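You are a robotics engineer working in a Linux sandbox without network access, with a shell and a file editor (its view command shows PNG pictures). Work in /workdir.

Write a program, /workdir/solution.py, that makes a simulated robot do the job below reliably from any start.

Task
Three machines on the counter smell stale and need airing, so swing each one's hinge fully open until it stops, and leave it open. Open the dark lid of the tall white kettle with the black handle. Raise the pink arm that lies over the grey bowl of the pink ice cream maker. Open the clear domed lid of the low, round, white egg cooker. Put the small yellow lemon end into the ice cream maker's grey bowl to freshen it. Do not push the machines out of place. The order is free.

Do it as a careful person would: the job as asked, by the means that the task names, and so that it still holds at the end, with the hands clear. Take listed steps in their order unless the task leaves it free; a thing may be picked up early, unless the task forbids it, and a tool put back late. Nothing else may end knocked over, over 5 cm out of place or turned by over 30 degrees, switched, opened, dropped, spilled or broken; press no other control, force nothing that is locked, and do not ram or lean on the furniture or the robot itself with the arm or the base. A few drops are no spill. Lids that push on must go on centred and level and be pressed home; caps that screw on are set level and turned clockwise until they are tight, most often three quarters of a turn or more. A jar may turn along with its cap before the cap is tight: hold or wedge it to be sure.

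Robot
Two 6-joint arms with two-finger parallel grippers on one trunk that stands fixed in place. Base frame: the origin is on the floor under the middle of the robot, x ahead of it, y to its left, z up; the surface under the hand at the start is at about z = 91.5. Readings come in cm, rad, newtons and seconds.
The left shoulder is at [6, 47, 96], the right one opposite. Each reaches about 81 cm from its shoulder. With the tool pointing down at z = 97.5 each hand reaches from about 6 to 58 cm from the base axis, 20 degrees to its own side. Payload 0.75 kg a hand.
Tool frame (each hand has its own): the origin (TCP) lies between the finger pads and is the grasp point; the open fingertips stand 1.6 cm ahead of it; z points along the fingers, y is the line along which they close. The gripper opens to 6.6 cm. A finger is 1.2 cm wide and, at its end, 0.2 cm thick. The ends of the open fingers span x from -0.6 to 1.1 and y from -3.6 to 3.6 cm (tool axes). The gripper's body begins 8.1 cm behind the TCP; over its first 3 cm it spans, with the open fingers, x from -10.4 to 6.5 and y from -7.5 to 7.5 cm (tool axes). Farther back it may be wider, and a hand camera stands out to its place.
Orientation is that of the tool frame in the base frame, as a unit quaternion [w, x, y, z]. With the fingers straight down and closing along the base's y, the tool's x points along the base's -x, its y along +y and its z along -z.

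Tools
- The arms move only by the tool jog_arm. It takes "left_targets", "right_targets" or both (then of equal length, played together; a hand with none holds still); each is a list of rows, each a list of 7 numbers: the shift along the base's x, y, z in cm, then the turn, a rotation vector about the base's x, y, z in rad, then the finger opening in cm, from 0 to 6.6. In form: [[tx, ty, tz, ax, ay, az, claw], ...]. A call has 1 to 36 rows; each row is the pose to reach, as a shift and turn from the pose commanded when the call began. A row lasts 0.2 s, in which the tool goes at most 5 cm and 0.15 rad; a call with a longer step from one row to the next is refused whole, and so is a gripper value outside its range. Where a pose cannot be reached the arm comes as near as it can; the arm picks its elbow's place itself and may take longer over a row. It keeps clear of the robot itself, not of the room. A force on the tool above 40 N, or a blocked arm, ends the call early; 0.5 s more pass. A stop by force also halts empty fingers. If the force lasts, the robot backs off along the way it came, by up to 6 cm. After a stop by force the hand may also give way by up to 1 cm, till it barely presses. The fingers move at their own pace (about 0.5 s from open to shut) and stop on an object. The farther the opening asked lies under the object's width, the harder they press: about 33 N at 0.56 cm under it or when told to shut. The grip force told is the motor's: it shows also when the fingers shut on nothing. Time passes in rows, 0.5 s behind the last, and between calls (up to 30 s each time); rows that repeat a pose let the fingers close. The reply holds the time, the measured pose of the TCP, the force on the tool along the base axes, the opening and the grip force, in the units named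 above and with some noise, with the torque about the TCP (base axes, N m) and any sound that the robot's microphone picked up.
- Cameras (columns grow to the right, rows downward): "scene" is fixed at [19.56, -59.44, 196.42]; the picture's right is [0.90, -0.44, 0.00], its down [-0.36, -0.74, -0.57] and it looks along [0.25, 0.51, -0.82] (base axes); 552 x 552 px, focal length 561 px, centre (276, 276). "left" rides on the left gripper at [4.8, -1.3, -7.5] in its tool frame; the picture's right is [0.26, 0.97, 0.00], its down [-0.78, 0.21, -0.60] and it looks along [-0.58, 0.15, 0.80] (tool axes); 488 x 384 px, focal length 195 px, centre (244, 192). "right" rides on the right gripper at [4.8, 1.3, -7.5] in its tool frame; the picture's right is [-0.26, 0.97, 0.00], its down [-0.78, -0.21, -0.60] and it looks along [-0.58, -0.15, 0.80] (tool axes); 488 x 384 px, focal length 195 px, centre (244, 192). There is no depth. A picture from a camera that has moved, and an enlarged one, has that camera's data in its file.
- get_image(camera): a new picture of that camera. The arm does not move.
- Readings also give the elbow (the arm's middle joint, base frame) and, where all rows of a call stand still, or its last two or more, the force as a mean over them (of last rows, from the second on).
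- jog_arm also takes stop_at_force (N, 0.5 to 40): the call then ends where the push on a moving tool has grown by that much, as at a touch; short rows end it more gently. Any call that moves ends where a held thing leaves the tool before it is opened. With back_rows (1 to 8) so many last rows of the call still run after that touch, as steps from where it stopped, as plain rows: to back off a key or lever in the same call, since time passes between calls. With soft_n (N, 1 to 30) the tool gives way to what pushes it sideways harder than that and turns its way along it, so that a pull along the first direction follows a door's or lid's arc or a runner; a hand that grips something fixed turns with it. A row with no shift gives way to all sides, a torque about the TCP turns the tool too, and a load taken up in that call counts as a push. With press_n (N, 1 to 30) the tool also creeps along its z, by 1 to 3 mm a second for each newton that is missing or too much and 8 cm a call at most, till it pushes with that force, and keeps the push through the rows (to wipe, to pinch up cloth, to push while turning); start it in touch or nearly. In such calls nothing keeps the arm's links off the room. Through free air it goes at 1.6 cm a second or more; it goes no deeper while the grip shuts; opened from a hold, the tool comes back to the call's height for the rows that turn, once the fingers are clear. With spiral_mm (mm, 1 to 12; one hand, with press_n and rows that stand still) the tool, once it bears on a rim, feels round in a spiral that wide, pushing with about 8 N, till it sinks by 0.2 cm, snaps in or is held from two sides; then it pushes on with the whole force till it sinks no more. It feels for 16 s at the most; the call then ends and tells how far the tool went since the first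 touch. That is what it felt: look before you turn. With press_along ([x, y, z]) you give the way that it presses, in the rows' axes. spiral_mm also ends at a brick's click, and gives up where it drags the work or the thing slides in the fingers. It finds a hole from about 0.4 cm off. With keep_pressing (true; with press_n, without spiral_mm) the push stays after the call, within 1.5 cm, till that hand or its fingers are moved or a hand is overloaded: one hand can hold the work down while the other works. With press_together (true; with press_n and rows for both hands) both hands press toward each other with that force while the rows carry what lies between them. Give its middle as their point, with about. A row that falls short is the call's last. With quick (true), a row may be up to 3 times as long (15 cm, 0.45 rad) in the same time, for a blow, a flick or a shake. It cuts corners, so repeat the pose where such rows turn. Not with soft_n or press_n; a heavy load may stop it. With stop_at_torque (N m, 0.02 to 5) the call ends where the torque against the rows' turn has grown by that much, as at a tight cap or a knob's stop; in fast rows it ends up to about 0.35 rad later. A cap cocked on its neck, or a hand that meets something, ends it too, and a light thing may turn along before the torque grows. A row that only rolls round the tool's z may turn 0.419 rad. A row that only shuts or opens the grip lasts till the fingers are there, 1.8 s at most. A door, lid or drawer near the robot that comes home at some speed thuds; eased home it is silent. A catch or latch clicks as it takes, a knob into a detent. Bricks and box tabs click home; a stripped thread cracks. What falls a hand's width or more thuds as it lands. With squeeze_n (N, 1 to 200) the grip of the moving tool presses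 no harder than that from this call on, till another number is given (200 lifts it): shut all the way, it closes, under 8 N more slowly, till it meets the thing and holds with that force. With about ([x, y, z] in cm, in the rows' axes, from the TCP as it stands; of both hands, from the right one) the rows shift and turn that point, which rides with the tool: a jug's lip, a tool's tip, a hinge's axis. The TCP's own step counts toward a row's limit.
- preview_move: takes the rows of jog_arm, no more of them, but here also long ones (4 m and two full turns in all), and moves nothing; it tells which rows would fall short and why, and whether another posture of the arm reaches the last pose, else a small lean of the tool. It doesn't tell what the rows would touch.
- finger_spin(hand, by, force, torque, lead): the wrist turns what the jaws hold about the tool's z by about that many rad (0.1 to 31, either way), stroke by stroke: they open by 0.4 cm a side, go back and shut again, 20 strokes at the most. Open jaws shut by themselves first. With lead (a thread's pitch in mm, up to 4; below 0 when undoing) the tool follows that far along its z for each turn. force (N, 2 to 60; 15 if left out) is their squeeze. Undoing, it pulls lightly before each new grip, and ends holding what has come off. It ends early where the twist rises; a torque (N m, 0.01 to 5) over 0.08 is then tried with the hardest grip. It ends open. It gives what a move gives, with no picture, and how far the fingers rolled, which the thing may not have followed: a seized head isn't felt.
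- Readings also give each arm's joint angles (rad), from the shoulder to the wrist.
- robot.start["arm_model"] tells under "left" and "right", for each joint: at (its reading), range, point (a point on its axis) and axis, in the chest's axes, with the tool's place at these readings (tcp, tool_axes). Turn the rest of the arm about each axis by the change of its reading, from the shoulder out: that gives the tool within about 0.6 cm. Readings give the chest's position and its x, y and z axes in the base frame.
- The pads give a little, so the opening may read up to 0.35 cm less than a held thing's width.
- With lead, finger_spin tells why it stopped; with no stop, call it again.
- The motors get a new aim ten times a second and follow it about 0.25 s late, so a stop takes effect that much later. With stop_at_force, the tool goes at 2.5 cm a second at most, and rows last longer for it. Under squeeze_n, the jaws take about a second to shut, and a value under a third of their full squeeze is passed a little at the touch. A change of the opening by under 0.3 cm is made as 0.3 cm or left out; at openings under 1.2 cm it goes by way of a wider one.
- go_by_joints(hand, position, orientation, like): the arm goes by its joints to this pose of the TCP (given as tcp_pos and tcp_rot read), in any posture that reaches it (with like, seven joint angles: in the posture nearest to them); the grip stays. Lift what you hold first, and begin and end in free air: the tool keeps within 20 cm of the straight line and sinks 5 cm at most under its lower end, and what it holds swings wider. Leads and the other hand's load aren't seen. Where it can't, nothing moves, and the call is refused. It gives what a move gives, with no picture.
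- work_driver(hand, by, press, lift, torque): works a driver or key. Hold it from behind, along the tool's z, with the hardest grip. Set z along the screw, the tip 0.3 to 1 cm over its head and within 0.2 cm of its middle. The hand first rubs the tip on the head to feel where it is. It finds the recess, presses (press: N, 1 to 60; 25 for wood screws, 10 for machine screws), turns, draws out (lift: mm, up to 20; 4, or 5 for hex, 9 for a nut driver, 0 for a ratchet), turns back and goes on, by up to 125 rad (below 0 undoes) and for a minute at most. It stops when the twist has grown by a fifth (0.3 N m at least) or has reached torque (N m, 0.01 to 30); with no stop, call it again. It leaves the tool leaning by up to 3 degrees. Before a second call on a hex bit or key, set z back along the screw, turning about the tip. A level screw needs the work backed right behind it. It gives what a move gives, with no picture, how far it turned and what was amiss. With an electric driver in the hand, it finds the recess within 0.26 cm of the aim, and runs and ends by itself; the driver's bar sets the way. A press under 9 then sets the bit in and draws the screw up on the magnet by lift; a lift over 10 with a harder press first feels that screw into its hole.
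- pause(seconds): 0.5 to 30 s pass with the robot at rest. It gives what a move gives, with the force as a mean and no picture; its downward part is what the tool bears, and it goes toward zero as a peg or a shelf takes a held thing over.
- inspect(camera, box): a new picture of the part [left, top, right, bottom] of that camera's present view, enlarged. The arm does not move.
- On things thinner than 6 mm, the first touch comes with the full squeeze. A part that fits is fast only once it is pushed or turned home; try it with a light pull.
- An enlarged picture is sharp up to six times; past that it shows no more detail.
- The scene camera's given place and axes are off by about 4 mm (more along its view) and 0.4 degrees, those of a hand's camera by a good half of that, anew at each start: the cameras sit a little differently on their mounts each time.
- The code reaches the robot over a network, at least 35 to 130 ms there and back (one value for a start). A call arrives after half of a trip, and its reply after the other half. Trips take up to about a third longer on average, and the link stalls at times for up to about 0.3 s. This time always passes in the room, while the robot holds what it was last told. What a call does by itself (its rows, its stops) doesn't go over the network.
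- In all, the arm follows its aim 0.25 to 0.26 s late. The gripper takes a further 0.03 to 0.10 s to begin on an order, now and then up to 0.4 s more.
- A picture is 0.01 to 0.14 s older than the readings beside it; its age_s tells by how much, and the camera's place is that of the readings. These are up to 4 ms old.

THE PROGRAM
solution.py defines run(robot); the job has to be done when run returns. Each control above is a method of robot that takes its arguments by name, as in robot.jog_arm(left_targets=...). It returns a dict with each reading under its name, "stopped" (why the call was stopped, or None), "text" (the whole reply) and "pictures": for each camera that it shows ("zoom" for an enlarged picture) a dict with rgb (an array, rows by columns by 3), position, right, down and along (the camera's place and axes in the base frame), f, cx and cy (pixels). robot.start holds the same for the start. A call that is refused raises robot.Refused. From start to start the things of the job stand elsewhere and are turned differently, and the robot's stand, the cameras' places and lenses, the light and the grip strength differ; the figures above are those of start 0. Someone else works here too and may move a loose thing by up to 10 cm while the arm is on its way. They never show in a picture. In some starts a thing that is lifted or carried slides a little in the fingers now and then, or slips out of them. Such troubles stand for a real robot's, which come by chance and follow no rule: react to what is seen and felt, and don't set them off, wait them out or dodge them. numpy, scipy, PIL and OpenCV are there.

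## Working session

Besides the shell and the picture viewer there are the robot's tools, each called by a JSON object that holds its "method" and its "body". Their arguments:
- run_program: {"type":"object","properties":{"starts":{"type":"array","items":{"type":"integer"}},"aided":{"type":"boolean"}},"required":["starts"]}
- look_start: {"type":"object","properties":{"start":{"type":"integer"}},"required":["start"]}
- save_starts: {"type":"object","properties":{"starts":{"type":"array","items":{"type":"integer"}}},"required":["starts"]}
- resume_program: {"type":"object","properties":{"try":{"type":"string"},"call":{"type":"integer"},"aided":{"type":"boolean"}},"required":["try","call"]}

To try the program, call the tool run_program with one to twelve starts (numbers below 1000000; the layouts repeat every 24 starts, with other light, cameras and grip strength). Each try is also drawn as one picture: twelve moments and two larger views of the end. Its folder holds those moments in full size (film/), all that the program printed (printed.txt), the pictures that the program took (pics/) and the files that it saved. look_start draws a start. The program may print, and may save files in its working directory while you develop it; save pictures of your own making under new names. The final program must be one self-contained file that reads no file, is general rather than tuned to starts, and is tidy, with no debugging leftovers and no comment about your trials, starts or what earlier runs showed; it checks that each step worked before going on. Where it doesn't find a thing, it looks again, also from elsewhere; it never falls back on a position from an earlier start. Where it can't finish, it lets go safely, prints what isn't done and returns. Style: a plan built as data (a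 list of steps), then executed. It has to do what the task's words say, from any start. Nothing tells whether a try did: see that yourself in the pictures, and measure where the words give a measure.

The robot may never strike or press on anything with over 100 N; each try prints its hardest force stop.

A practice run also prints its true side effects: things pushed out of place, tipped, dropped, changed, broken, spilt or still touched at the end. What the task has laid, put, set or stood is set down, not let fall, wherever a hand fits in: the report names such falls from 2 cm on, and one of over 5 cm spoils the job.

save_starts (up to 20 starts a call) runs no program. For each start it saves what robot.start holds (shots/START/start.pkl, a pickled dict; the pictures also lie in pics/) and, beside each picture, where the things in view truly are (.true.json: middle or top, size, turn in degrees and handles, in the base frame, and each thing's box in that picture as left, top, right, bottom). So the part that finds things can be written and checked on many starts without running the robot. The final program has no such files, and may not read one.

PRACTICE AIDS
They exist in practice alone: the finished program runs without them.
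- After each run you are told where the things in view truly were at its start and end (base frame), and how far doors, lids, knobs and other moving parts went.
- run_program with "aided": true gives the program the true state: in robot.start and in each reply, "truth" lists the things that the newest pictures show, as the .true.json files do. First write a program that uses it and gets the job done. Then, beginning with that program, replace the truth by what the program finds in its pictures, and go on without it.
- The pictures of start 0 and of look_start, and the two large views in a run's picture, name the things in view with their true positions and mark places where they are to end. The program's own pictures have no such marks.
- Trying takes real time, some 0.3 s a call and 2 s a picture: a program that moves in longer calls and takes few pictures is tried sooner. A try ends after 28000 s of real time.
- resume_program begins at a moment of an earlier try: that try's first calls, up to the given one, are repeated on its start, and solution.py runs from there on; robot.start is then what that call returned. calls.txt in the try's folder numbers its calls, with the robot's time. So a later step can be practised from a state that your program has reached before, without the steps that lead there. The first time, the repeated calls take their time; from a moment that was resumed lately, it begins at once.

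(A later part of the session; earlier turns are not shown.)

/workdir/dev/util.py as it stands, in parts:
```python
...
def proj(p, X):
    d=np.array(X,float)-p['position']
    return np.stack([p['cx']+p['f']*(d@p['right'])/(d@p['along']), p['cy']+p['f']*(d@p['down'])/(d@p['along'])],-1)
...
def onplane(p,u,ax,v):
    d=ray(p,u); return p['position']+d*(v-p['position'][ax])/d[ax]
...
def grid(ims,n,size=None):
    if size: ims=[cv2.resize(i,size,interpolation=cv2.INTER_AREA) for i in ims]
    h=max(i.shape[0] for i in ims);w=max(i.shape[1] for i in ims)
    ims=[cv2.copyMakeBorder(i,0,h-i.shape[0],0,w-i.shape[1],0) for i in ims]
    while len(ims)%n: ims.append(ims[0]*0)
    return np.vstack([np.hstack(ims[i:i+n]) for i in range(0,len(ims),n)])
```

View /workdir/view/z2.png

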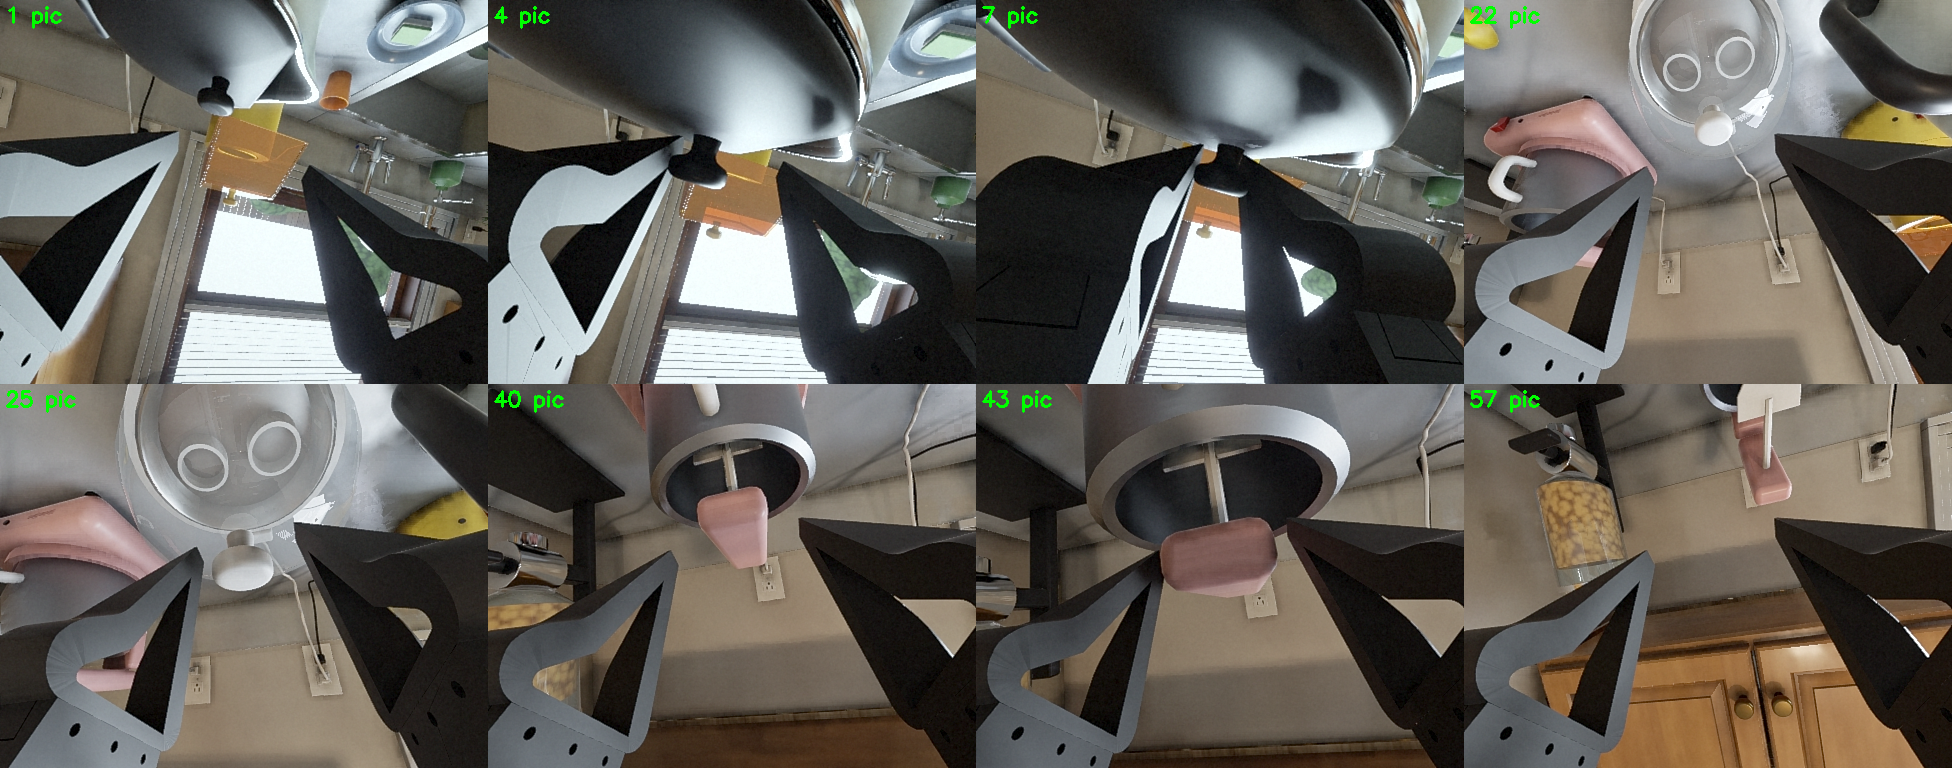

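View /workdir/view/z.png

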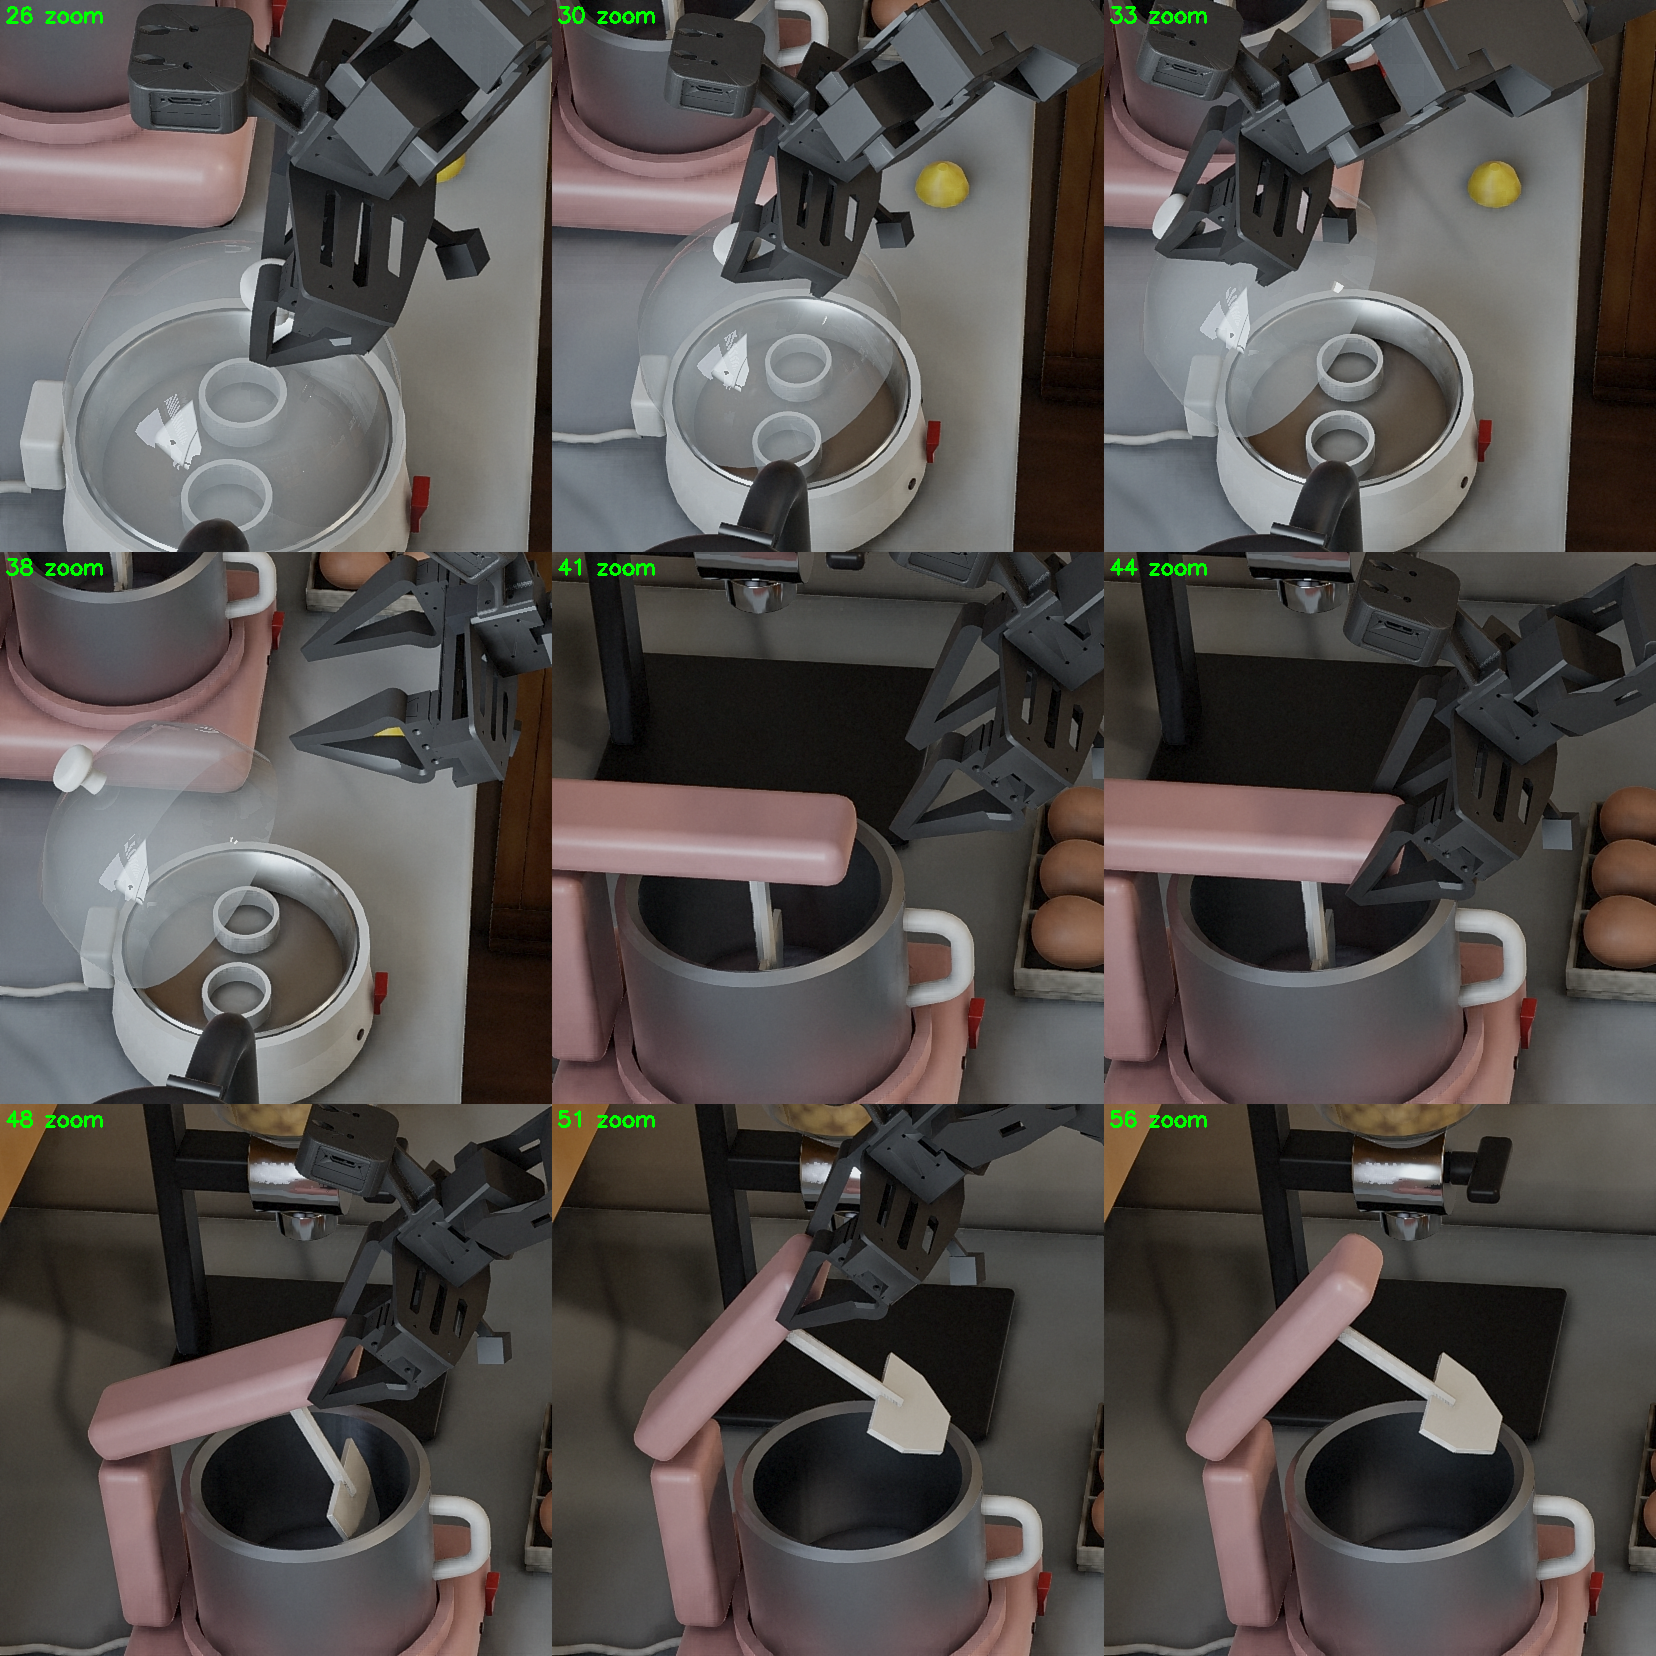

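```bash
cd /workdir; cat > dev/mfit.py <<'E'
"""dev tool: fit model dimensions + per-view camera corrections to edges"""
from util import *
from scipy.spatial import ConvexHull
from scipy.spatial.transform import Rotation as Rot
from scipy.ndimage import map_coordinates
rotv=lambda v:Rot.from_rotvec(v).as_matrix()
def lathe(prof,x=0,y=0,n=48,cut=None):
    a=np.arange(n)*2*np.pi/n
    P=np.array([[x+r*np.cos(t),y+r*np.sin(t),z] for r,z in prof for t in a])
    if cut is not None: P[:,0]=np.maximum(P[:,0],cut)
    return P
def box(x0,x1,y,z0,z1,r=0.0,yc=0):
    c=np.array([(x0+x1)/2,yc,(z0+z1)/2]);h=np.array([(x1-x0)/2,y,(z1-z0)/2])-r
    D=np.array([[np.cos(e)*np.cos(a),np.cos(e)*np.sin(a),np.sin(e)] for e in np.linspace(0,np.pi/2,4) for a in np.linspace(0,np.pi/2,4)])
    return np.array([c+np.array([i,j,k])*(h+r*d) for i in(-1,1) for j in(-1,1) for k in(-1,1) for d in D])
def tube(a,b,r):
    D=lathe([(r*np.cos(e),r*np.sin(e)) for e in np.linspace(-1.4,1.4,7)],n=12)
    return np.vstack([D+a,D+b])
def kettle(q):
    return [('foot',0,lathe([(q['fr'],0.3),(q['fr'],q['fz'])])),
      ('body',0,lathe([(q['r0'],q['fz']+.1),(q['r1'],10),(q['r2'],q['zt'])])),
      ('h1',0,tube([6,0,q['hz1']],[q['hx1'],0,q['hz2']],q['hr'])),('h2',0,tube([q['hx1'],0,q['hz2']],[q['hx2'],0,q['hz3']],q['hr'])),
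      ('h3',0,tube([q['hx2'],0,q['hz3']],[q['hx3'],0,q['hz4']],q['hr'])),('h4',0,tube([q['hx3'],0,q['hz4']],[7,0,q['hz5']],q['hr'])),
      ('spout',0,np.array([[q['sx'],-.5,q['sz']],[q['sx'],.5,q['sz']],[-4.6,3.4,19.6],[-4.6,-3.4,19.6],[-5.5,0,15]])),
      ('lid',1,lathe([(q['lr'],q['lz0']),(q['lr'],q['lz1']),(q['lr']-.6,q['lz2']),(2.5,q['lz3'])],cut=q['cut'])),
      ('stem',1,lathe([(q['sr'],20.6),(q['sr'],21.8)],x=-1.3,n=16)),
      ('knob',1,lathe([(q['kr']-.3,q['kz0']),(q['kr'],q['kz0']+.25),(q['kr'],q['kz1']-.4),(q['kr']-.15,q['kz1']-.15),(q['kr']-.5,q['kz1'])],x=-1.3,n=24))]
QK=dict(fr=7.7,fz=1.6,r0=7.5,r1=6.9,r2=5.9,zt=19.6,hz1=18.3,hx1=10,hz2=18,hx2=12.3,hz3=15,hx3=12.5,hz4=6,hz5=5,hr=1.15,sx=-7.8,sz=19.6,lr=5.8,lz0=19.7,lz1=20,lz2=20.4,lz3=20.8,cut=-4.3,sr=.45,kr=1.0,kz0=21.7,kz1=22.7)
def cooker(q):
    return [('base',0,lathe([(q['r00'],.5),(q['r0'],q['z0']),(q['r1'],q['zt'])])),
      ('ring',0,lathe([(q['ri'],q['zt']+.01)])),
      ('cup1',2,lathe([(q['cr'],q['cz'])],y=q['cy'],n=24)),('cup2',2,lathe([(q['cr'],q['cz'])],y=-q['cy'],n=24)),
      ('cup1i',2,lathe([(q['cri'],q['cz'])],y=q['cy'],n=24)),('cup2i',2,lathe([(q['cri'],q['cz'])],y=-q['cy'],n=24)),
      ('hinge',0,box(q['bx0'],q['bx1'],q['by'],q['bz0'],q['bz1'],.3)),
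      ('switch',0,box(q['sx'],-8,q['sy'],q['sz0'],q['sz1'],.1)),
      ('dome',3,lathe([(q['d0'],7.7),(q['d1'],10),(q['d2'],12.5),(q['d3'],14.5),(3,q['dz1']),(1,q['dz2'])])),
      ('stem',1,lathe([(q['sr'],15.9),(q['sr'],17.3)],x=-2,n=16)),
      ('knob',1,lathe([(q['kr']-.3,q['kz0']),(q['kr'],q['kz0']+.25),(q['kr'],q['kz1']-.4),(q['kr']-.15,q['kz1']-.15),(q['kr']-.5,q['kz1'])],x=-2,n=24))]
QC=dict(r00=8.2,r0=8.4,z0=1.5,r1=7.9,zt=7.6,ri=7.4,cr=2.1,cri=1.8,cz=4.5,cy=3,bx0=8,bx1=9.8,by=2,bz0=5.5,bz1=8.6,sx=-9.2,sy=.9,sz0=1.7,sz1=3.7,d0=8,d1=7.8,d2=6.9,d3=5,dz1=15.6,dz2=16,sr=.55,kr=1.3,kz0=17.1,kz1=18.3)
def maker(q):
    return [('base',0,box(q['x0'],q['x1'],q['y'],q['z0'],q['z1'],q['br'])),
      ('collar',0,lathe([(q['cr'],5.5),(q['cr'],q['cz'])])),
      ('bowl',0,lathe([(q['r0'],6),(q['r1'],q['zs']),(q['r2'],17)])),
      ('ring',0,lathe([(q['ri'],17.01)])),
      ('col',0,box(q['cx0'],q['cx1'],q['cy'],5.6,q['ctop'],.6)),
      ('h1',0,tube([-7.5,0,q['hz1']],[q['hx'],0,q['hz1']-.3],q['hr'])),('h2',0,tube([q['hx'],0,q['hz1']-.5],[q['hx'],0,q['hz0']+.5],q['hr'])),('h3',0,tube([-7.5,0,q['hz0']],[q['hx'],0,q['hz0']+.3],q['hr'])),
      ('arm',1,box(q['ax0'],q['ax1'],q['ay'],q['az0'],q['az1'],q['ar'])),
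      ('shaft',1,box(-.4,.4,.4,11,19.2)),
      ('blade',1,np.array([[x,s*y,z] for x in(-.15,.15) for s in(-1,1) for y,z in[(q['by'],q['bz1']),(q['by'],q['bzm']),(q['byb'],q['bz0'])]]))]
QM=dict(x0=-10,x1=12.5,y=10,z0=.6,z1=5.6,br=1.5,cr=8.4,cz=7,r0=7.3,r1=7.5,zs=16.6,r2=7.2,ri=6.5,cx0=8.6,cx1=12.2,cy=3,ctop=18.9,hz1=15.5,hz0=10,hx=-10.6,hr=.65,ax0=-5,ax1=12,ay=2.6,az0=19.1,az1=22.1,ar=.8,by=3.8,byb=2,bz1=13,bzm=10,bz0=8)
MODELS={'kettle':(kettle,QK,[42.2,12.5,91.5],-90,[6.2,0,19.9]),'cooker':(cooker,QC,[42,-11,91.5],0,[8.8,0,7.8]),'maker':(maker,QM,[54,-38,91.5],0,[11,0,20])}
def world(name,q,ang,shift):
    f,_,o,yaw,hg=MODELS[name];out=[]
    for n,k,P in f(q):
        if k in(1,3): P=(P-hg)@rotv([0,np.radians(ang),0]).T+hg
        out.append((n,k,P@rotv([0,0,np.radians(yaw)]).T+o+shift))
    return out
def corr(p,c,centre=None):
    R=rotv(c[3:]);p=dict(p)
    for k in('right','down','along'):p[k]=R@p[k]
    p['position']=p['position']+c[:3];return p
def hidden(X,eye,P):
    if np.linalg.matrix_rank(P-P.mean(0),1e-3)<3: return np.zeros(len(X),bool)
    E=ConvexHull(P).equations;a=X@E[:,:3].T+E[:,3]+.06;b=(eye-X)@E[:,:3].T
    with np.errstate(all='ignore'): t=-a/b
    return np.maximum(np.where(b<0,t,-9).max(1),0)<np.minimum(np.where(b>0,t,9).min(1),1)
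def samples(W,p,step=5,mask=None):
    S=[]
    for i,(n,k,P) in enumerate(W):
        if ((P-p['position'])@p['along']).min()<.5: continue
        U=proj(p,P);h=cv2.convexHull(U.astype(np.float32),returnPoints=False)[:,0];h2=np.roll(h,-1)
        ln=np.linalg.norm(U[h2]-U[h],axis=1);cs=np.r_[0,np.cumsum(ln)];s=np.arange(step/2,cs[-1],step);j=np.searchsorted(cs,s)-1;t=(s-cs[j])/ln[j]
        X=P[h[j]]+(P[h2[j]]-P[h[j]])*t[:,None];d=(U[h2[j]]-U[h[j]])/ln[j,None];u=proj(p,X)
        H,Wd=p['rgb'].shape[:2];ok=(u[:,0]>3)&(u[:,0]<Wd-3)&(u[:,1]>3)&(u[:,1]<H-3)
        if mask is not None: ok&=~mask[np.clip(u[:,1].astype(int),0,H-1),np.clip(u[:,0].astype(int),0,Wd-1)]
        for m,(n2,k2,P2) in enumerate(W):
            if m!=i and k2!=3 and ok.any() and not(k==2 and n2=='base'): ok[ok]&=~hidden(X[ok],p['position'],P2)
        S.append((i,h[j][ok],h2[j][ok],t[ok],np.c_[d[ok,1],-d[ok,0]]))
    return S
def pts(W,S): return np.vstack([W[i][2][a]+(W[i][2][b]-W[i][2][a])*t[:,None] for i,a,b,t,n in S])
def measure(p,u,N,rng):
    if 'G' not in p: p['G']=cv2.GaussianBlur(np.sqrt(p['rgb'].astype(np.float32)+8),(0,0),1.0)
    s=np.arange(-rng,rng+.01,.5);Q=u[:,None]+N[:,None]*s[None,:,None]-.5
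    pr=np.stack([map_coordinates(p['G'][...,c],[Q[...,1],Q[...,0]],order=1,mode='nearest') for c in range(3)],-1)
    g=np.linalg.norm(np.gradient(pr,axis=1),axis=2);k=np.argmax(g*np.exp(-.5*(s/(rng*.7))**2),1);st=g[np.arange(len(k)),k]
    pk=(st>=g[np.arange(len(k)),np.maximum(k-1,0)])&(st>=g[np.arange(len(k)),np.minimum(k+1,len(s)-1)])
    return s[k],np.clip(st/.15,0,1)**2*pk
def draw(p,W,mask=None,sc=1):
    im=(255*(p['rgb'][:,:,::-1]/255.)**.7).astype(np.uint8).copy();im=cv2.resize(im,None,fx=sc,fy=sc);S=samples(W,p,4,mask)
    for u in proj(p,pts(W,S)): cv2.circle(im,(int((u[0]*sc-.5)*16),int((u[1]*sc-.5)*16)),12,(0,255,0),-1,cv2.LINE_AA,4)
    return im
def coarse(p,W,rng,mask=None):
    S=samples(W,p,6,mask);u=proj(p,pts(W,S));N=np.vstack([s[4] for s in S])
    G=cv2.GaussianBlur(np.sqrt(p['rgb'].astype(np.float32)+8).mean(2),(0,0),2.5);gy,gx=np.gradient(G);m=np.hypot(gx,gy)+.05;H,Wd=G.shape
    best=max((np.mean(((gx[y,x]*N[:,0]+gy[y,x]*N[:,1])/m[y,x])**2),dx,dy) for dx in range(-rng,rng+1,2) for dy in range(-rng,rng+1,2) for x,y in[(np.clip((u[:,0]+dx).astype(int),0,Wd-1),np.clip((u[:,1]+dy).astype(int),0,H-1))])
    return (p['down']*-best[1]+p['right']*best[2])/p['f']
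def fit(name,views,free,rngs=(10,8,6,4,4,3,3)):
    q=dict(MODELS[name][1]);q0=dict(q);nq=len(free)
    for v in views:
        if 'c' not in v: v['c']=np.r_[0,0,0,coarse(v['p'],world(name,q,v['ang'],v['shift']),44,v.get('mask'))]
    for it,rng in enumerate(rngs):
        n=nq+7*len(views);A=np.zeros((n,n));B=np.zeros(n)
        for iv,v in enumerate(views):
            W=world(name,q,v['ang'],v['shift']);p=corr(v['p'],v['c']);S=samples(W,p,5,v.get('mask'));X=pts(W,S);N=np.vstack([s[4] for s in S]);u=proj(p,X)
            r,w=measure(v['p'],u,N,rng);w=w/(1+(r/(rng/3))**2);J=np.zeros((len(r),n))
            for j,k in enumerate(free): J[:,j]=((proj(p,pts(world(name,{**q,k:q[k]+.01},v['ang'],v['shift']),S))-u)*N).sum(1)/.01
            for j in range(6): J[:,nq+7*iv+j]=((proj(corr(v['p'],v['c']+np.eye(6)[j]*1e-4),X)-u)*N).sum(1)/1e-4
            A+=J.T@(J*w[:,None])*.1;B+=J.T@(r*w)*.1
            sg=np.r_[[v['sig'][0]]*3,[v['sig'][1]]*3];sl=slice(nq+7*iv,nq+7*iv+6);A[sl,sl]+=np.diag(1/sg**2);B[sl]-=v['c']/sg**2;A[sl.stop,sl.stop]=1
        for j,k in enumerate(free): A[j,j]+=1/.4**2+(30 if it>0 else 1e5);B[j]-=(q[k]-q0[k])/.4**2
        x=np.linalg.solve(A,B)
        for j,k in enumerate(free): q[k]+=x[j]
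        for iv,v in enumerate(views): v['c']=v['c']+x[nq+7*iv:nq+7*iv+6]
    return q
E
cat > dev/t.py <<'E'
from mfit import *
import sys
Z={s:pickle.load(open(f'../runs/003_start{s}/zooms.pkl','rb')) for s in(3,5,7)}
L=pickle.load(open('../runs/006_start21/log.pkl','rb'));P=lambda i:list(L[i][4]['pictures'].values())[0]
V=lambda p,s=0,ang=0,hand=False:dict(p=p,ang=ang,shift=np.array([0,5. if s==5 else 0,0]),sig=(1,.07) if hand else (.5,.008))
views={'kettle':[V(Z[3][0]),V(Z[3][1]),V(Z[5][0],5),V(Z[7][0]),V(Z[7][1]),V(P(2))],
'cooker':[V(Z[3][2]),V(Z[5][2],5),V(Z[7][2]),V(P(2)),V(P(38),ang=48.8),V(P(22),hand=True)],
'maker':[V(Z[3][3]),V(Z[5][3],5),V(Z[7][3]),V(P(41)),V(P(56),ang=50.8),V(P(40),hand=True)]}
n=sys.argv[1];q=fit(n,views[n],list(MODELS[n][1]),(12,10,8,8,6,6,4,4,3,3))
print({k:round(float(v),2) for k,v in q.items()})
for v in views[n]: print(v['c'][:3],np.degrees(v['c'][3:]))
cv2.imwrite(f'../view/f_{n}.png',grid([draw(corr(v['p'],v['c']),world(n,q,v['ang'],v['shift'])) for v in views[n]],3))
E
cd dev; time (python3 t.py kettle & python3 t.py cooker; python3 t.py maker; wait)
```

```text
{'fr': 7.97, 'fz': 1.25, 'r0': 7.94, 'r1': 7.02, 'r2': 5.95, 'zt': 19.37, 'hz1': 17.62, 'hx1': 10.31, 'hz2': 17.6, 'hx2': 12.22, 'hz3': 15.39, 'hx3': 12.52, 'hz4': 5.81, 'hz5': 4.9, 'hr': 1.17, 'sx': -7.61, 'sz': 19.23, 'lr': 5.9, 'lz0': 19.41, 'lz1': 19.67, 'lz2': 20.04, 'lz3': 20.8, 'cut': -4.1, 'sr': 0.36, 'kr': 1.22, 'kz0': 21.72, 'kz1': 22.37}
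[ 0.18  0.05 -0.61] [-0.18 -0.31 -0.24]
[ 0.21 -0.02 -0.2 ] [-0.26 -0.17 -0.21]
[ 0.06 -0.01  0.12] [-0.51  0.34  0.25]
[0.21 0.17 0.12] [-0.07 -0.2  -0.06]
[0.09 0.3  0.11] [-0.11 -0.25 -0.05]
[-0.15  0.09  0.29] [-0.05 -0.01 -0.12]
{'r00': 7.78, 'r0': 8.36, 'z0': 1.41, 'r1': 7.96, 'zt': 7.43, 'ri': 7.35, 'cr': 1.99, 'cri': 1.98, 'cz': 4.71, 'cy': 3.03, 'bx0': 7.93, 'bx1': 9.78, 'by': 1.99, 'bz0': 5.62, 'bz1': 7.77, 'sx': -9.02, 'sy': 0.87, 'sz0': 1.65, 'sz1': 3.77, 'd0': 8.05, 'd1': 7.78, 'd2': 7.11, 'd3': 5.26, 'dz1': 15.91, 'dz2': 16.0, 'sr': 0.65, 'kr': 1.41, 'kz0': 17.27, 'kz1': 18.43}
[ 0.6   0.14 -0.54] [-0.14 -0.3  -0.19]
[ 0.05 -0.07 -0.05] [-0.66  0.08  0.07]
[-0.16  0.34  0.14] [-0.22 -0.49 -0.05]
[-0.09 -0.06  0.23] [-0.16 -0.03 -0.15]
[0.06 0.04 0.59] [ 0.03  0.06 -0.3 ]
[ 0.32 -0.3   0.57] [-0.22  1.76  1.3 ]
{'x0': -9.99, 'x1': 11.99, 'y': 10.01, 'z0': 0.51, 'z1': 5.97, 'br': 1.9, 'cr': 8.62, 'cz': 7.17, 'r0': 7.5, 'r1': 7.5, 'zs': 16.75, 'r2': 7.51, 'ri': 6.3, 'cx0': 8.8, 'cx1': 12.02, 'cy': 2.81, 'ctop': 18.91, 'hz1': 15.59, 'hz0': 10.24, 'hx': -10.49, 'hr': 0.6, 'ax0': -5.02, 'ax1': 12.03, 'ay': 2.62, 'az0': 19.2, 'az1': 22.02, 'ar': 1.03, 'by': 3.56, 'byb': 1.75, 'bz1': 12.54, 'bzm': 10.2, 'bz0': 7.74}
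[ 0.38  0.02 -0.37] [-0.12 -0.25 -0.18]
[ 0.06 -0.16  0.09] [-0.56  0.14  0.1 ]
[0.01 0.07 0.13] [-0.04 -0.49 -0.14]
[-0.03  0.11  0.28] [-0.15  0.01 -0.16]
[-0.06  0.02  0.3 ] [-0.13  0.04 -0.11]
[ 0.08 -0.1   0.05] [-1.83  0.38  0.87]
real	0m28.456s
user	0m46.133s
sys	0m0.752s
```

View /workdir/view/f_kettle.png

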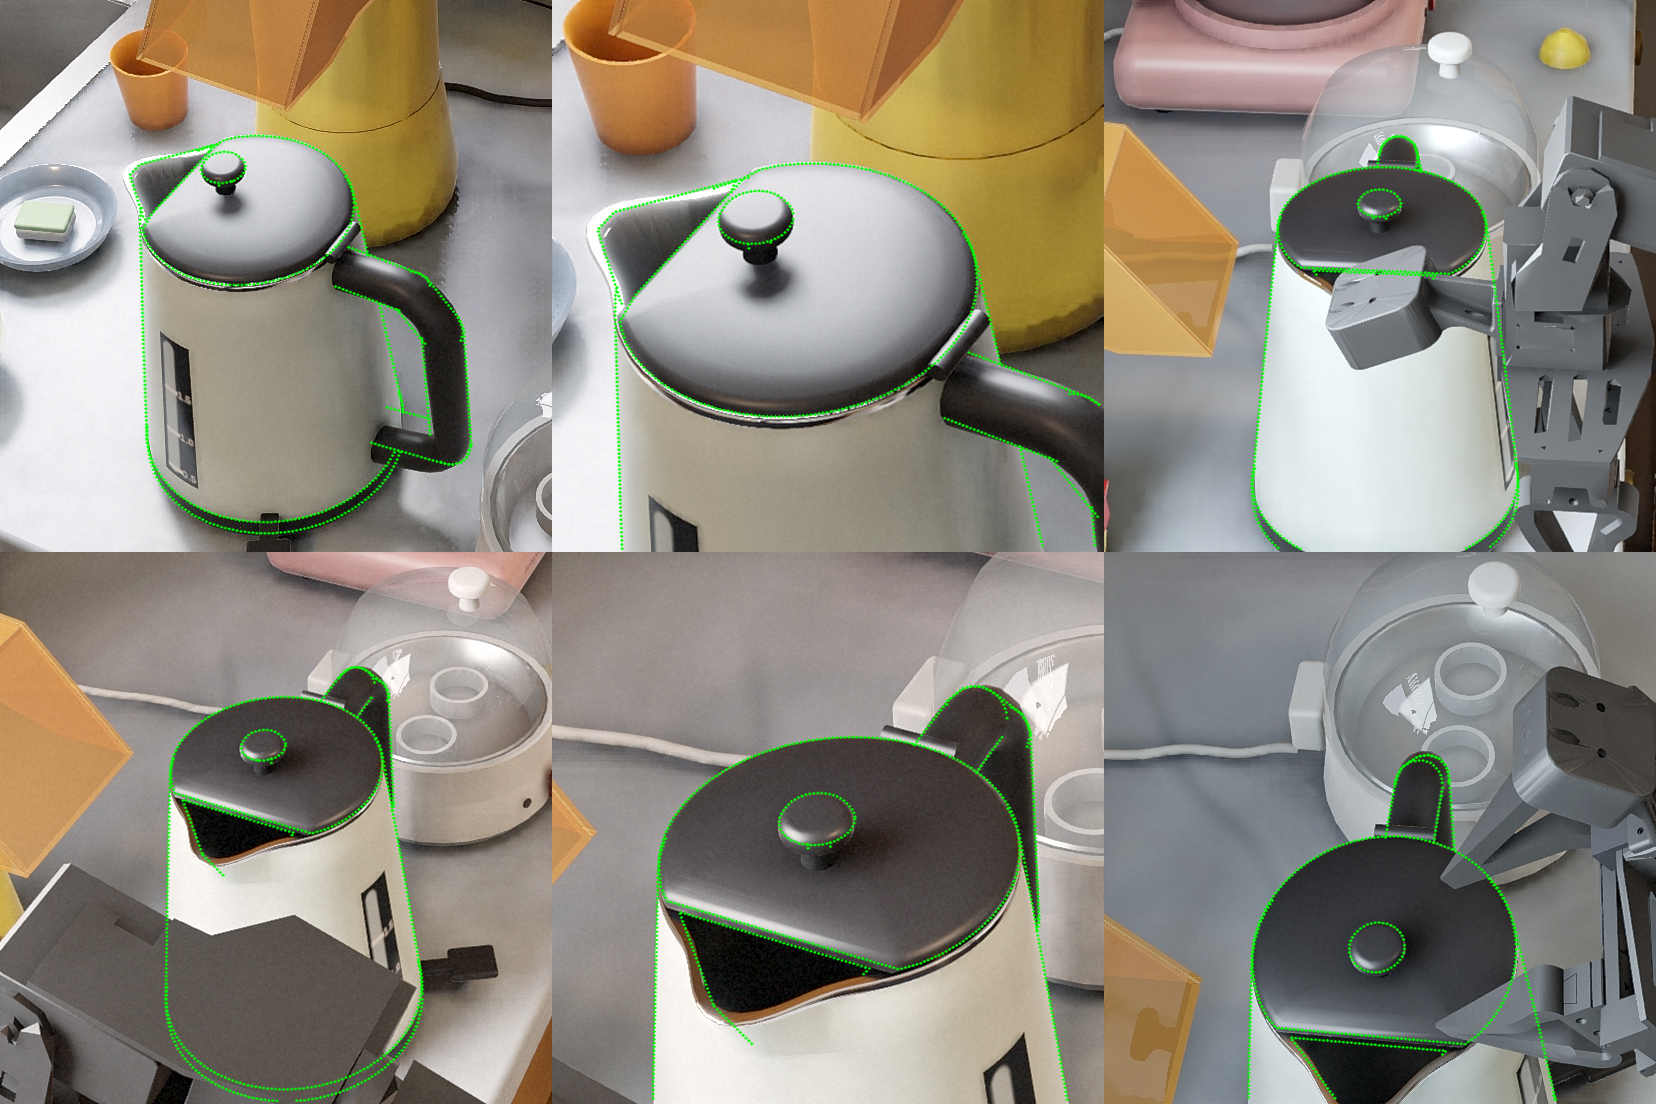

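View /workdir/view/f_cooker.png

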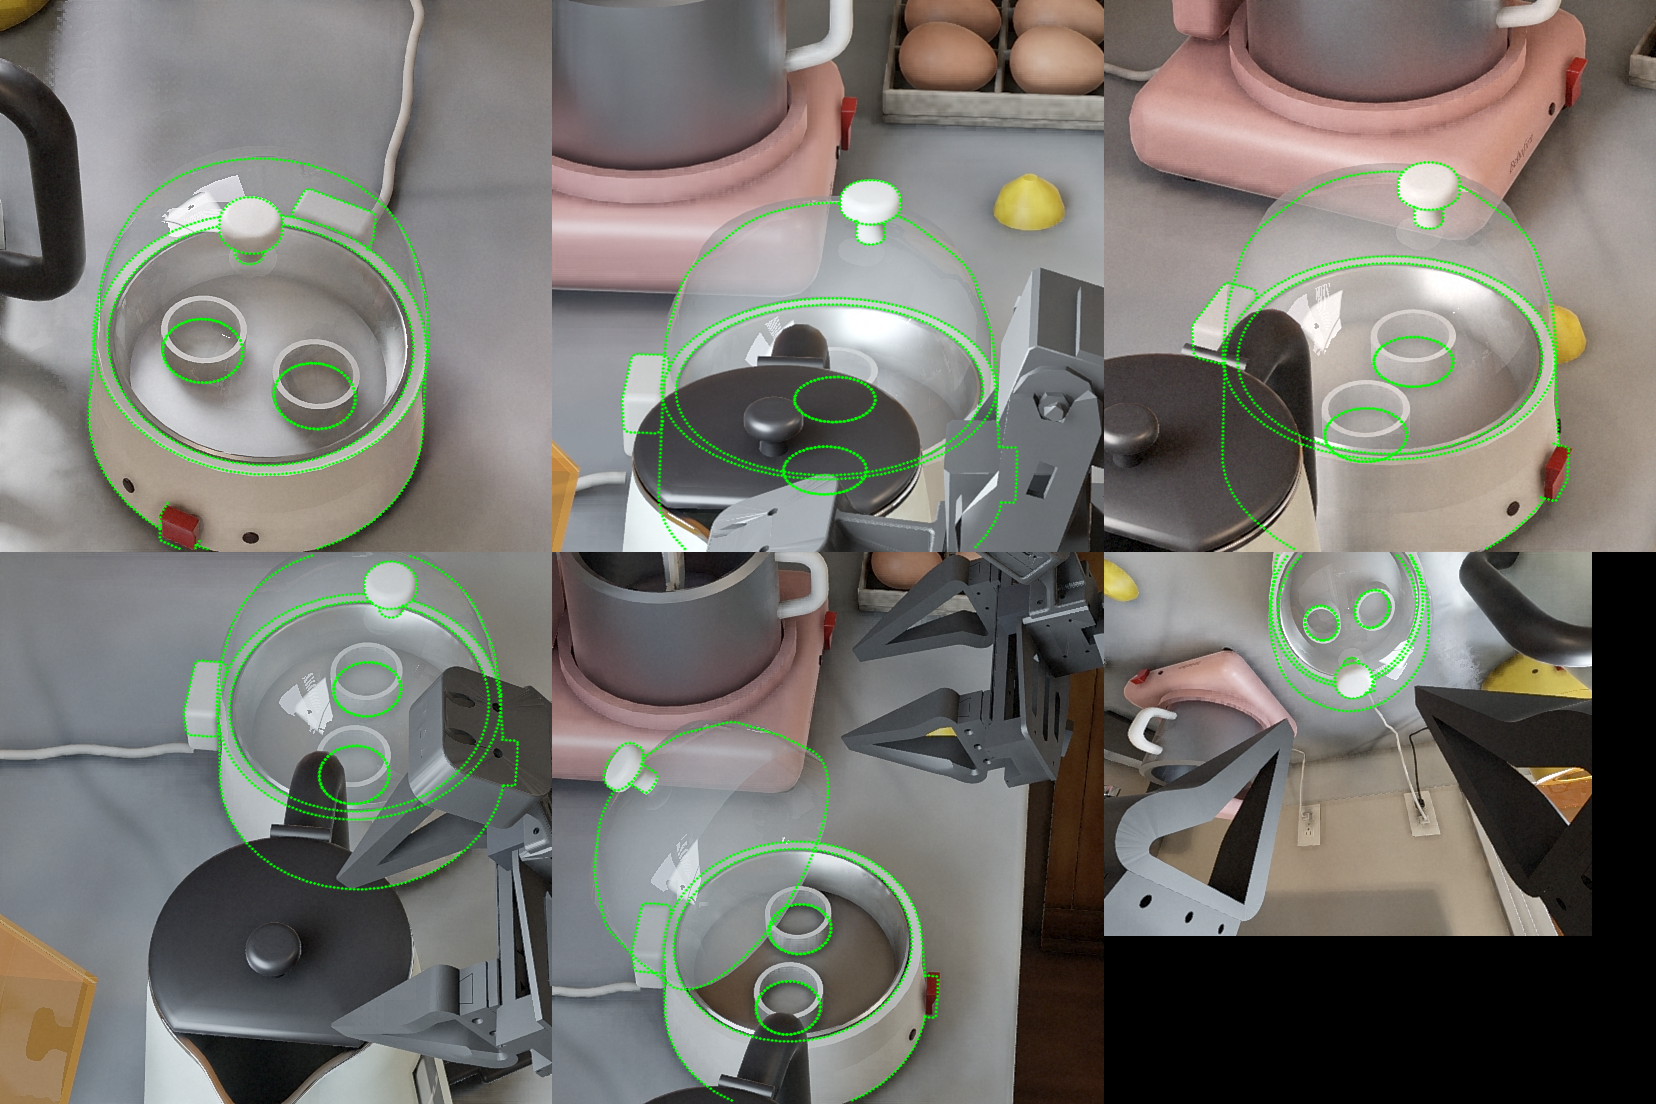

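View /workdir/view/f_maker.png

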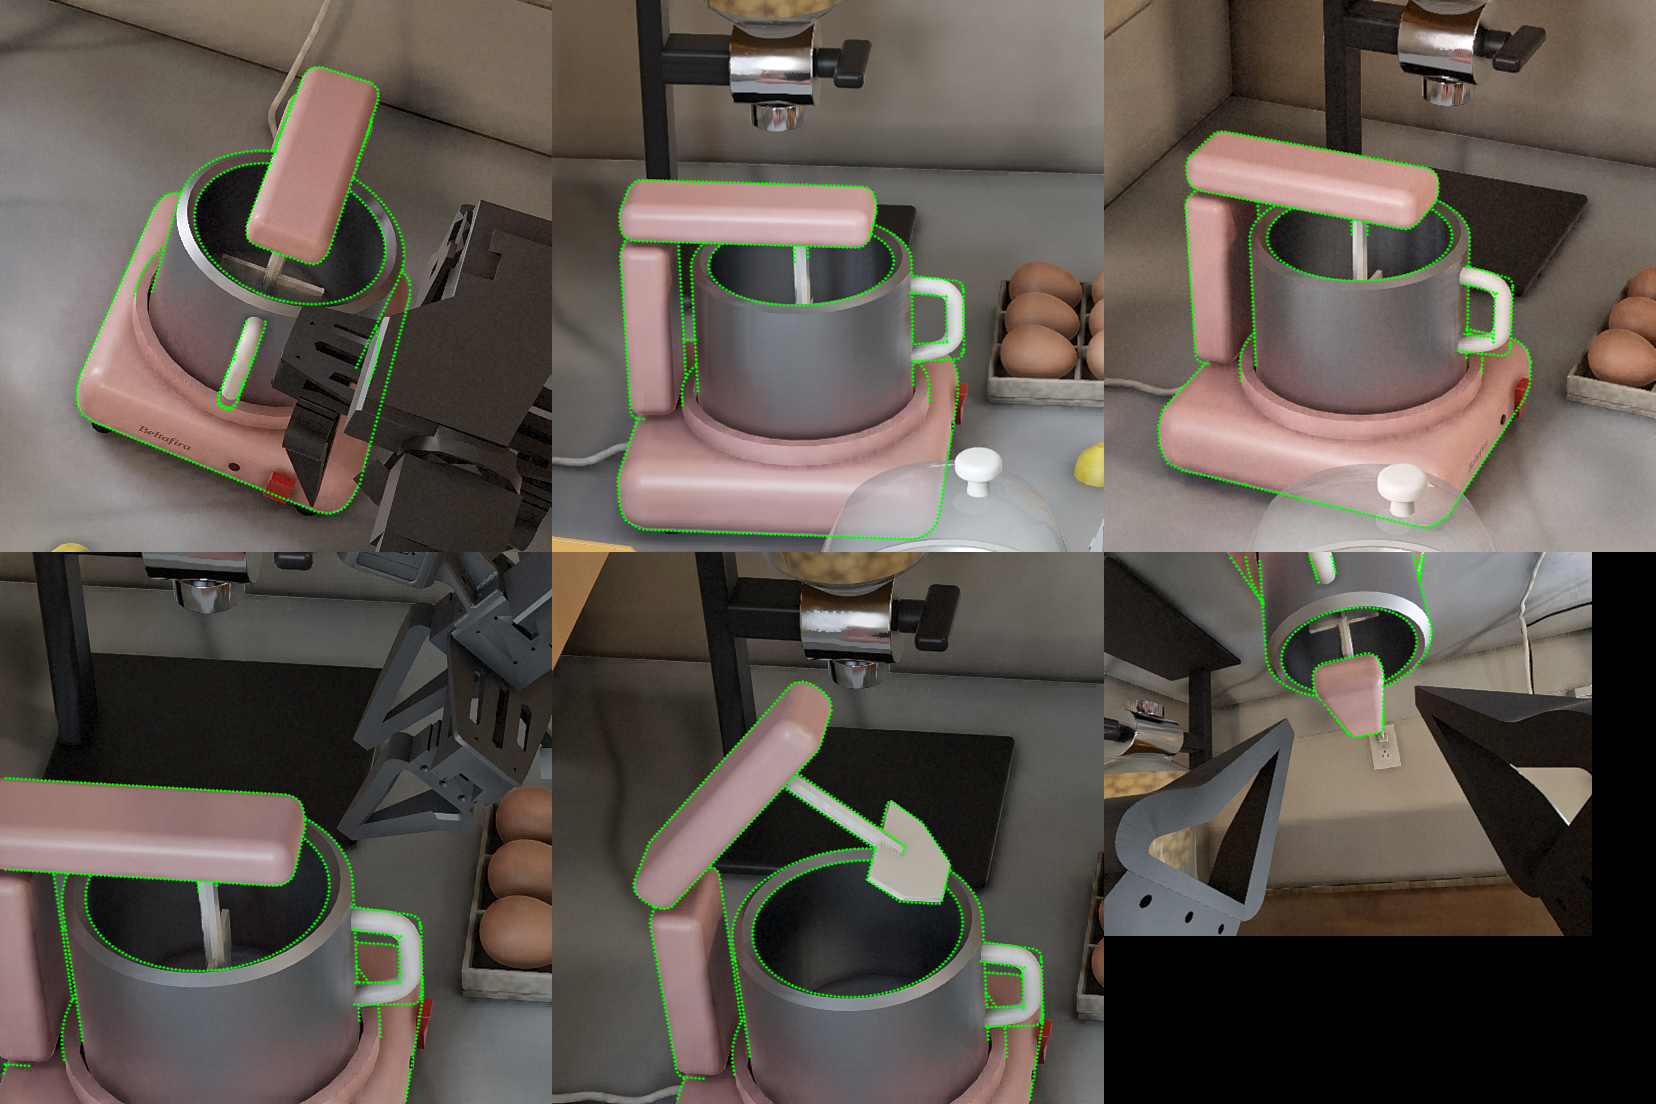

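```bash
cd /workdir/dev; cat > t.py <<'E'
from mfit import *
L=pickle.load(open('../runs/006_start21/log.pkl','rb'));P=lambda i:list(L[i][4]['pictures'].values())[0]
def q2R(q): return Rot.from_quat([q[1],q[2],q[3],q[0]]).as_matrix()
def toolcam(i,side):
    a=L[i][4];p=dict(P(i));R=q2R(a[side+'_tcp_rot']) if side+'_tcp_rot' in a else None
    if R is None:
        j=i
        while side+'_tcp_rot' not in L[j][4]: j-=1
        a=L[j][4];R=q2R(a[side+'_tcp_rot'])
    p['position']=R.T@(p['position']-a[side+'_tcp_pos'])
    for k in('right','down','along'):p[k]=R.T@p[k]
    return p
print(list(L[22][4]))
p=toolcam(22,'right');print(p['position'],p['right'],p['down'],p['along'])
for u in [(182,166),(189,180),(156,357),(14,285),(40,238),(100,212),(130,195),(145,368),(22,318)]: print(u,onplane(p,u,1,-3.3))
for u in [(312,134),(313,150),(405,310),(420,340)]: print(u,onplane(p,u,1,3.3))
G=pickle.load(open('../runs/005_start3/log.pkl','rb'))
def grip(w):
    F=[]
    for s in(-1,1):
        F.append(('f',0,np.array([[x,s*(w/2+y),z] for x,y,z in[(-.6,0,1.6),(.6,0,1.6),(-.6,.2,1.6),(.6,.2,1.6),(2.9,0,-4.9),(2.9,2.2,-4.9),(2.4,2.3,-5.6),(2.4,0,-5.6),(-2.4,0,-5.6),(-2.4,2.3,-5.6)]])))
        F.append(('c',0,box(-2.3,1.5,1.3,-8.2,-5.6,0,yc=s*(w/2+1.0))))
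    F.append(('rail',0,box(-2.2,1.9,7.5,-10.4,-8.1)))
    F.append(('motor',0,box(-2.5,2,2.2,-17,-10.4)))
    F.append(('wrist',0,box(-2.3,2.3,2.6,-22,-14)))
    F.append(('d405',0,box(-2.1,2.1,2.1,-1.2,1.2,.5)@rotv([0,np.radians(25),0]).T+[-8.5,0,-10.6]))
    F.append(('cam',0,box(-.9,.9,.9,-.9,.9)@rotv([0,np.radians(-36),0]).T+[5.3,1.45,-8.2]))
    return F
ims=[]
def one(a,side,p,c0):
    R=q2R(a[side+'_tcp_rot']);t=np.array(a[side+'_tcp_pos'])
    W=[(n,k,X@R.T+t) for n,k,X in grip(a[side+'_width'])]
    p=corr(p,np.r_[c0[:3],np.radians(c0[3:])]);p=corr(p,np.r_[0,0,0,coarse(p,W,20)]);ims.append(draw(p,W))
for i,l in enumerate(G):
    if l[0]=='zoom': one(G[i-1][4],'right',l[4]['pictures']['zoom'],np.array([.3,0,-.4,-.15,-.28,-.2]))
one(L[36][4],'right',P(38),np.array([-.06,0,.3,-.13,0,-.12]))
cv2.imwrite('../view/z.png',grid(ims,3))
E
python3 t.py
```

```text
['stopped', 'text', 'taken', 'truth', 'pictures']
[ 4.78  1.16 -7.55] [-0.26  0.97  0.  ] [-0.78 -0.21 -0.6 ] [-0.58 -0.15  0.8 ]
(182, 166) [ 0.75 -3.3   1.51]
(189, 180) [-0.14 -3.3   1.48]
(156, 357) [-1.74 -3.3  -5.81]
(14, 285) [ 2.72 -3.3  -5.89]
(40, 238) [ 2.98 -3.3  -5.12]
(100, 212) [ 2.44 -3.3  -3.83]
(130, 195) [ 2.07 -3.3  -2.65]
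(145, 368) [-1.38 -3.3  -6.13]
(22, 318) [ 2.26 -3.3  -6.21]
(312, 134) [0.94 3.3  1.08]
(313, 150) [0.14 3.3  1.08]
(405, 310) [-0.41  3.3  -5.72]
(420, 340) [-0.54  3.3  -6.21]
```

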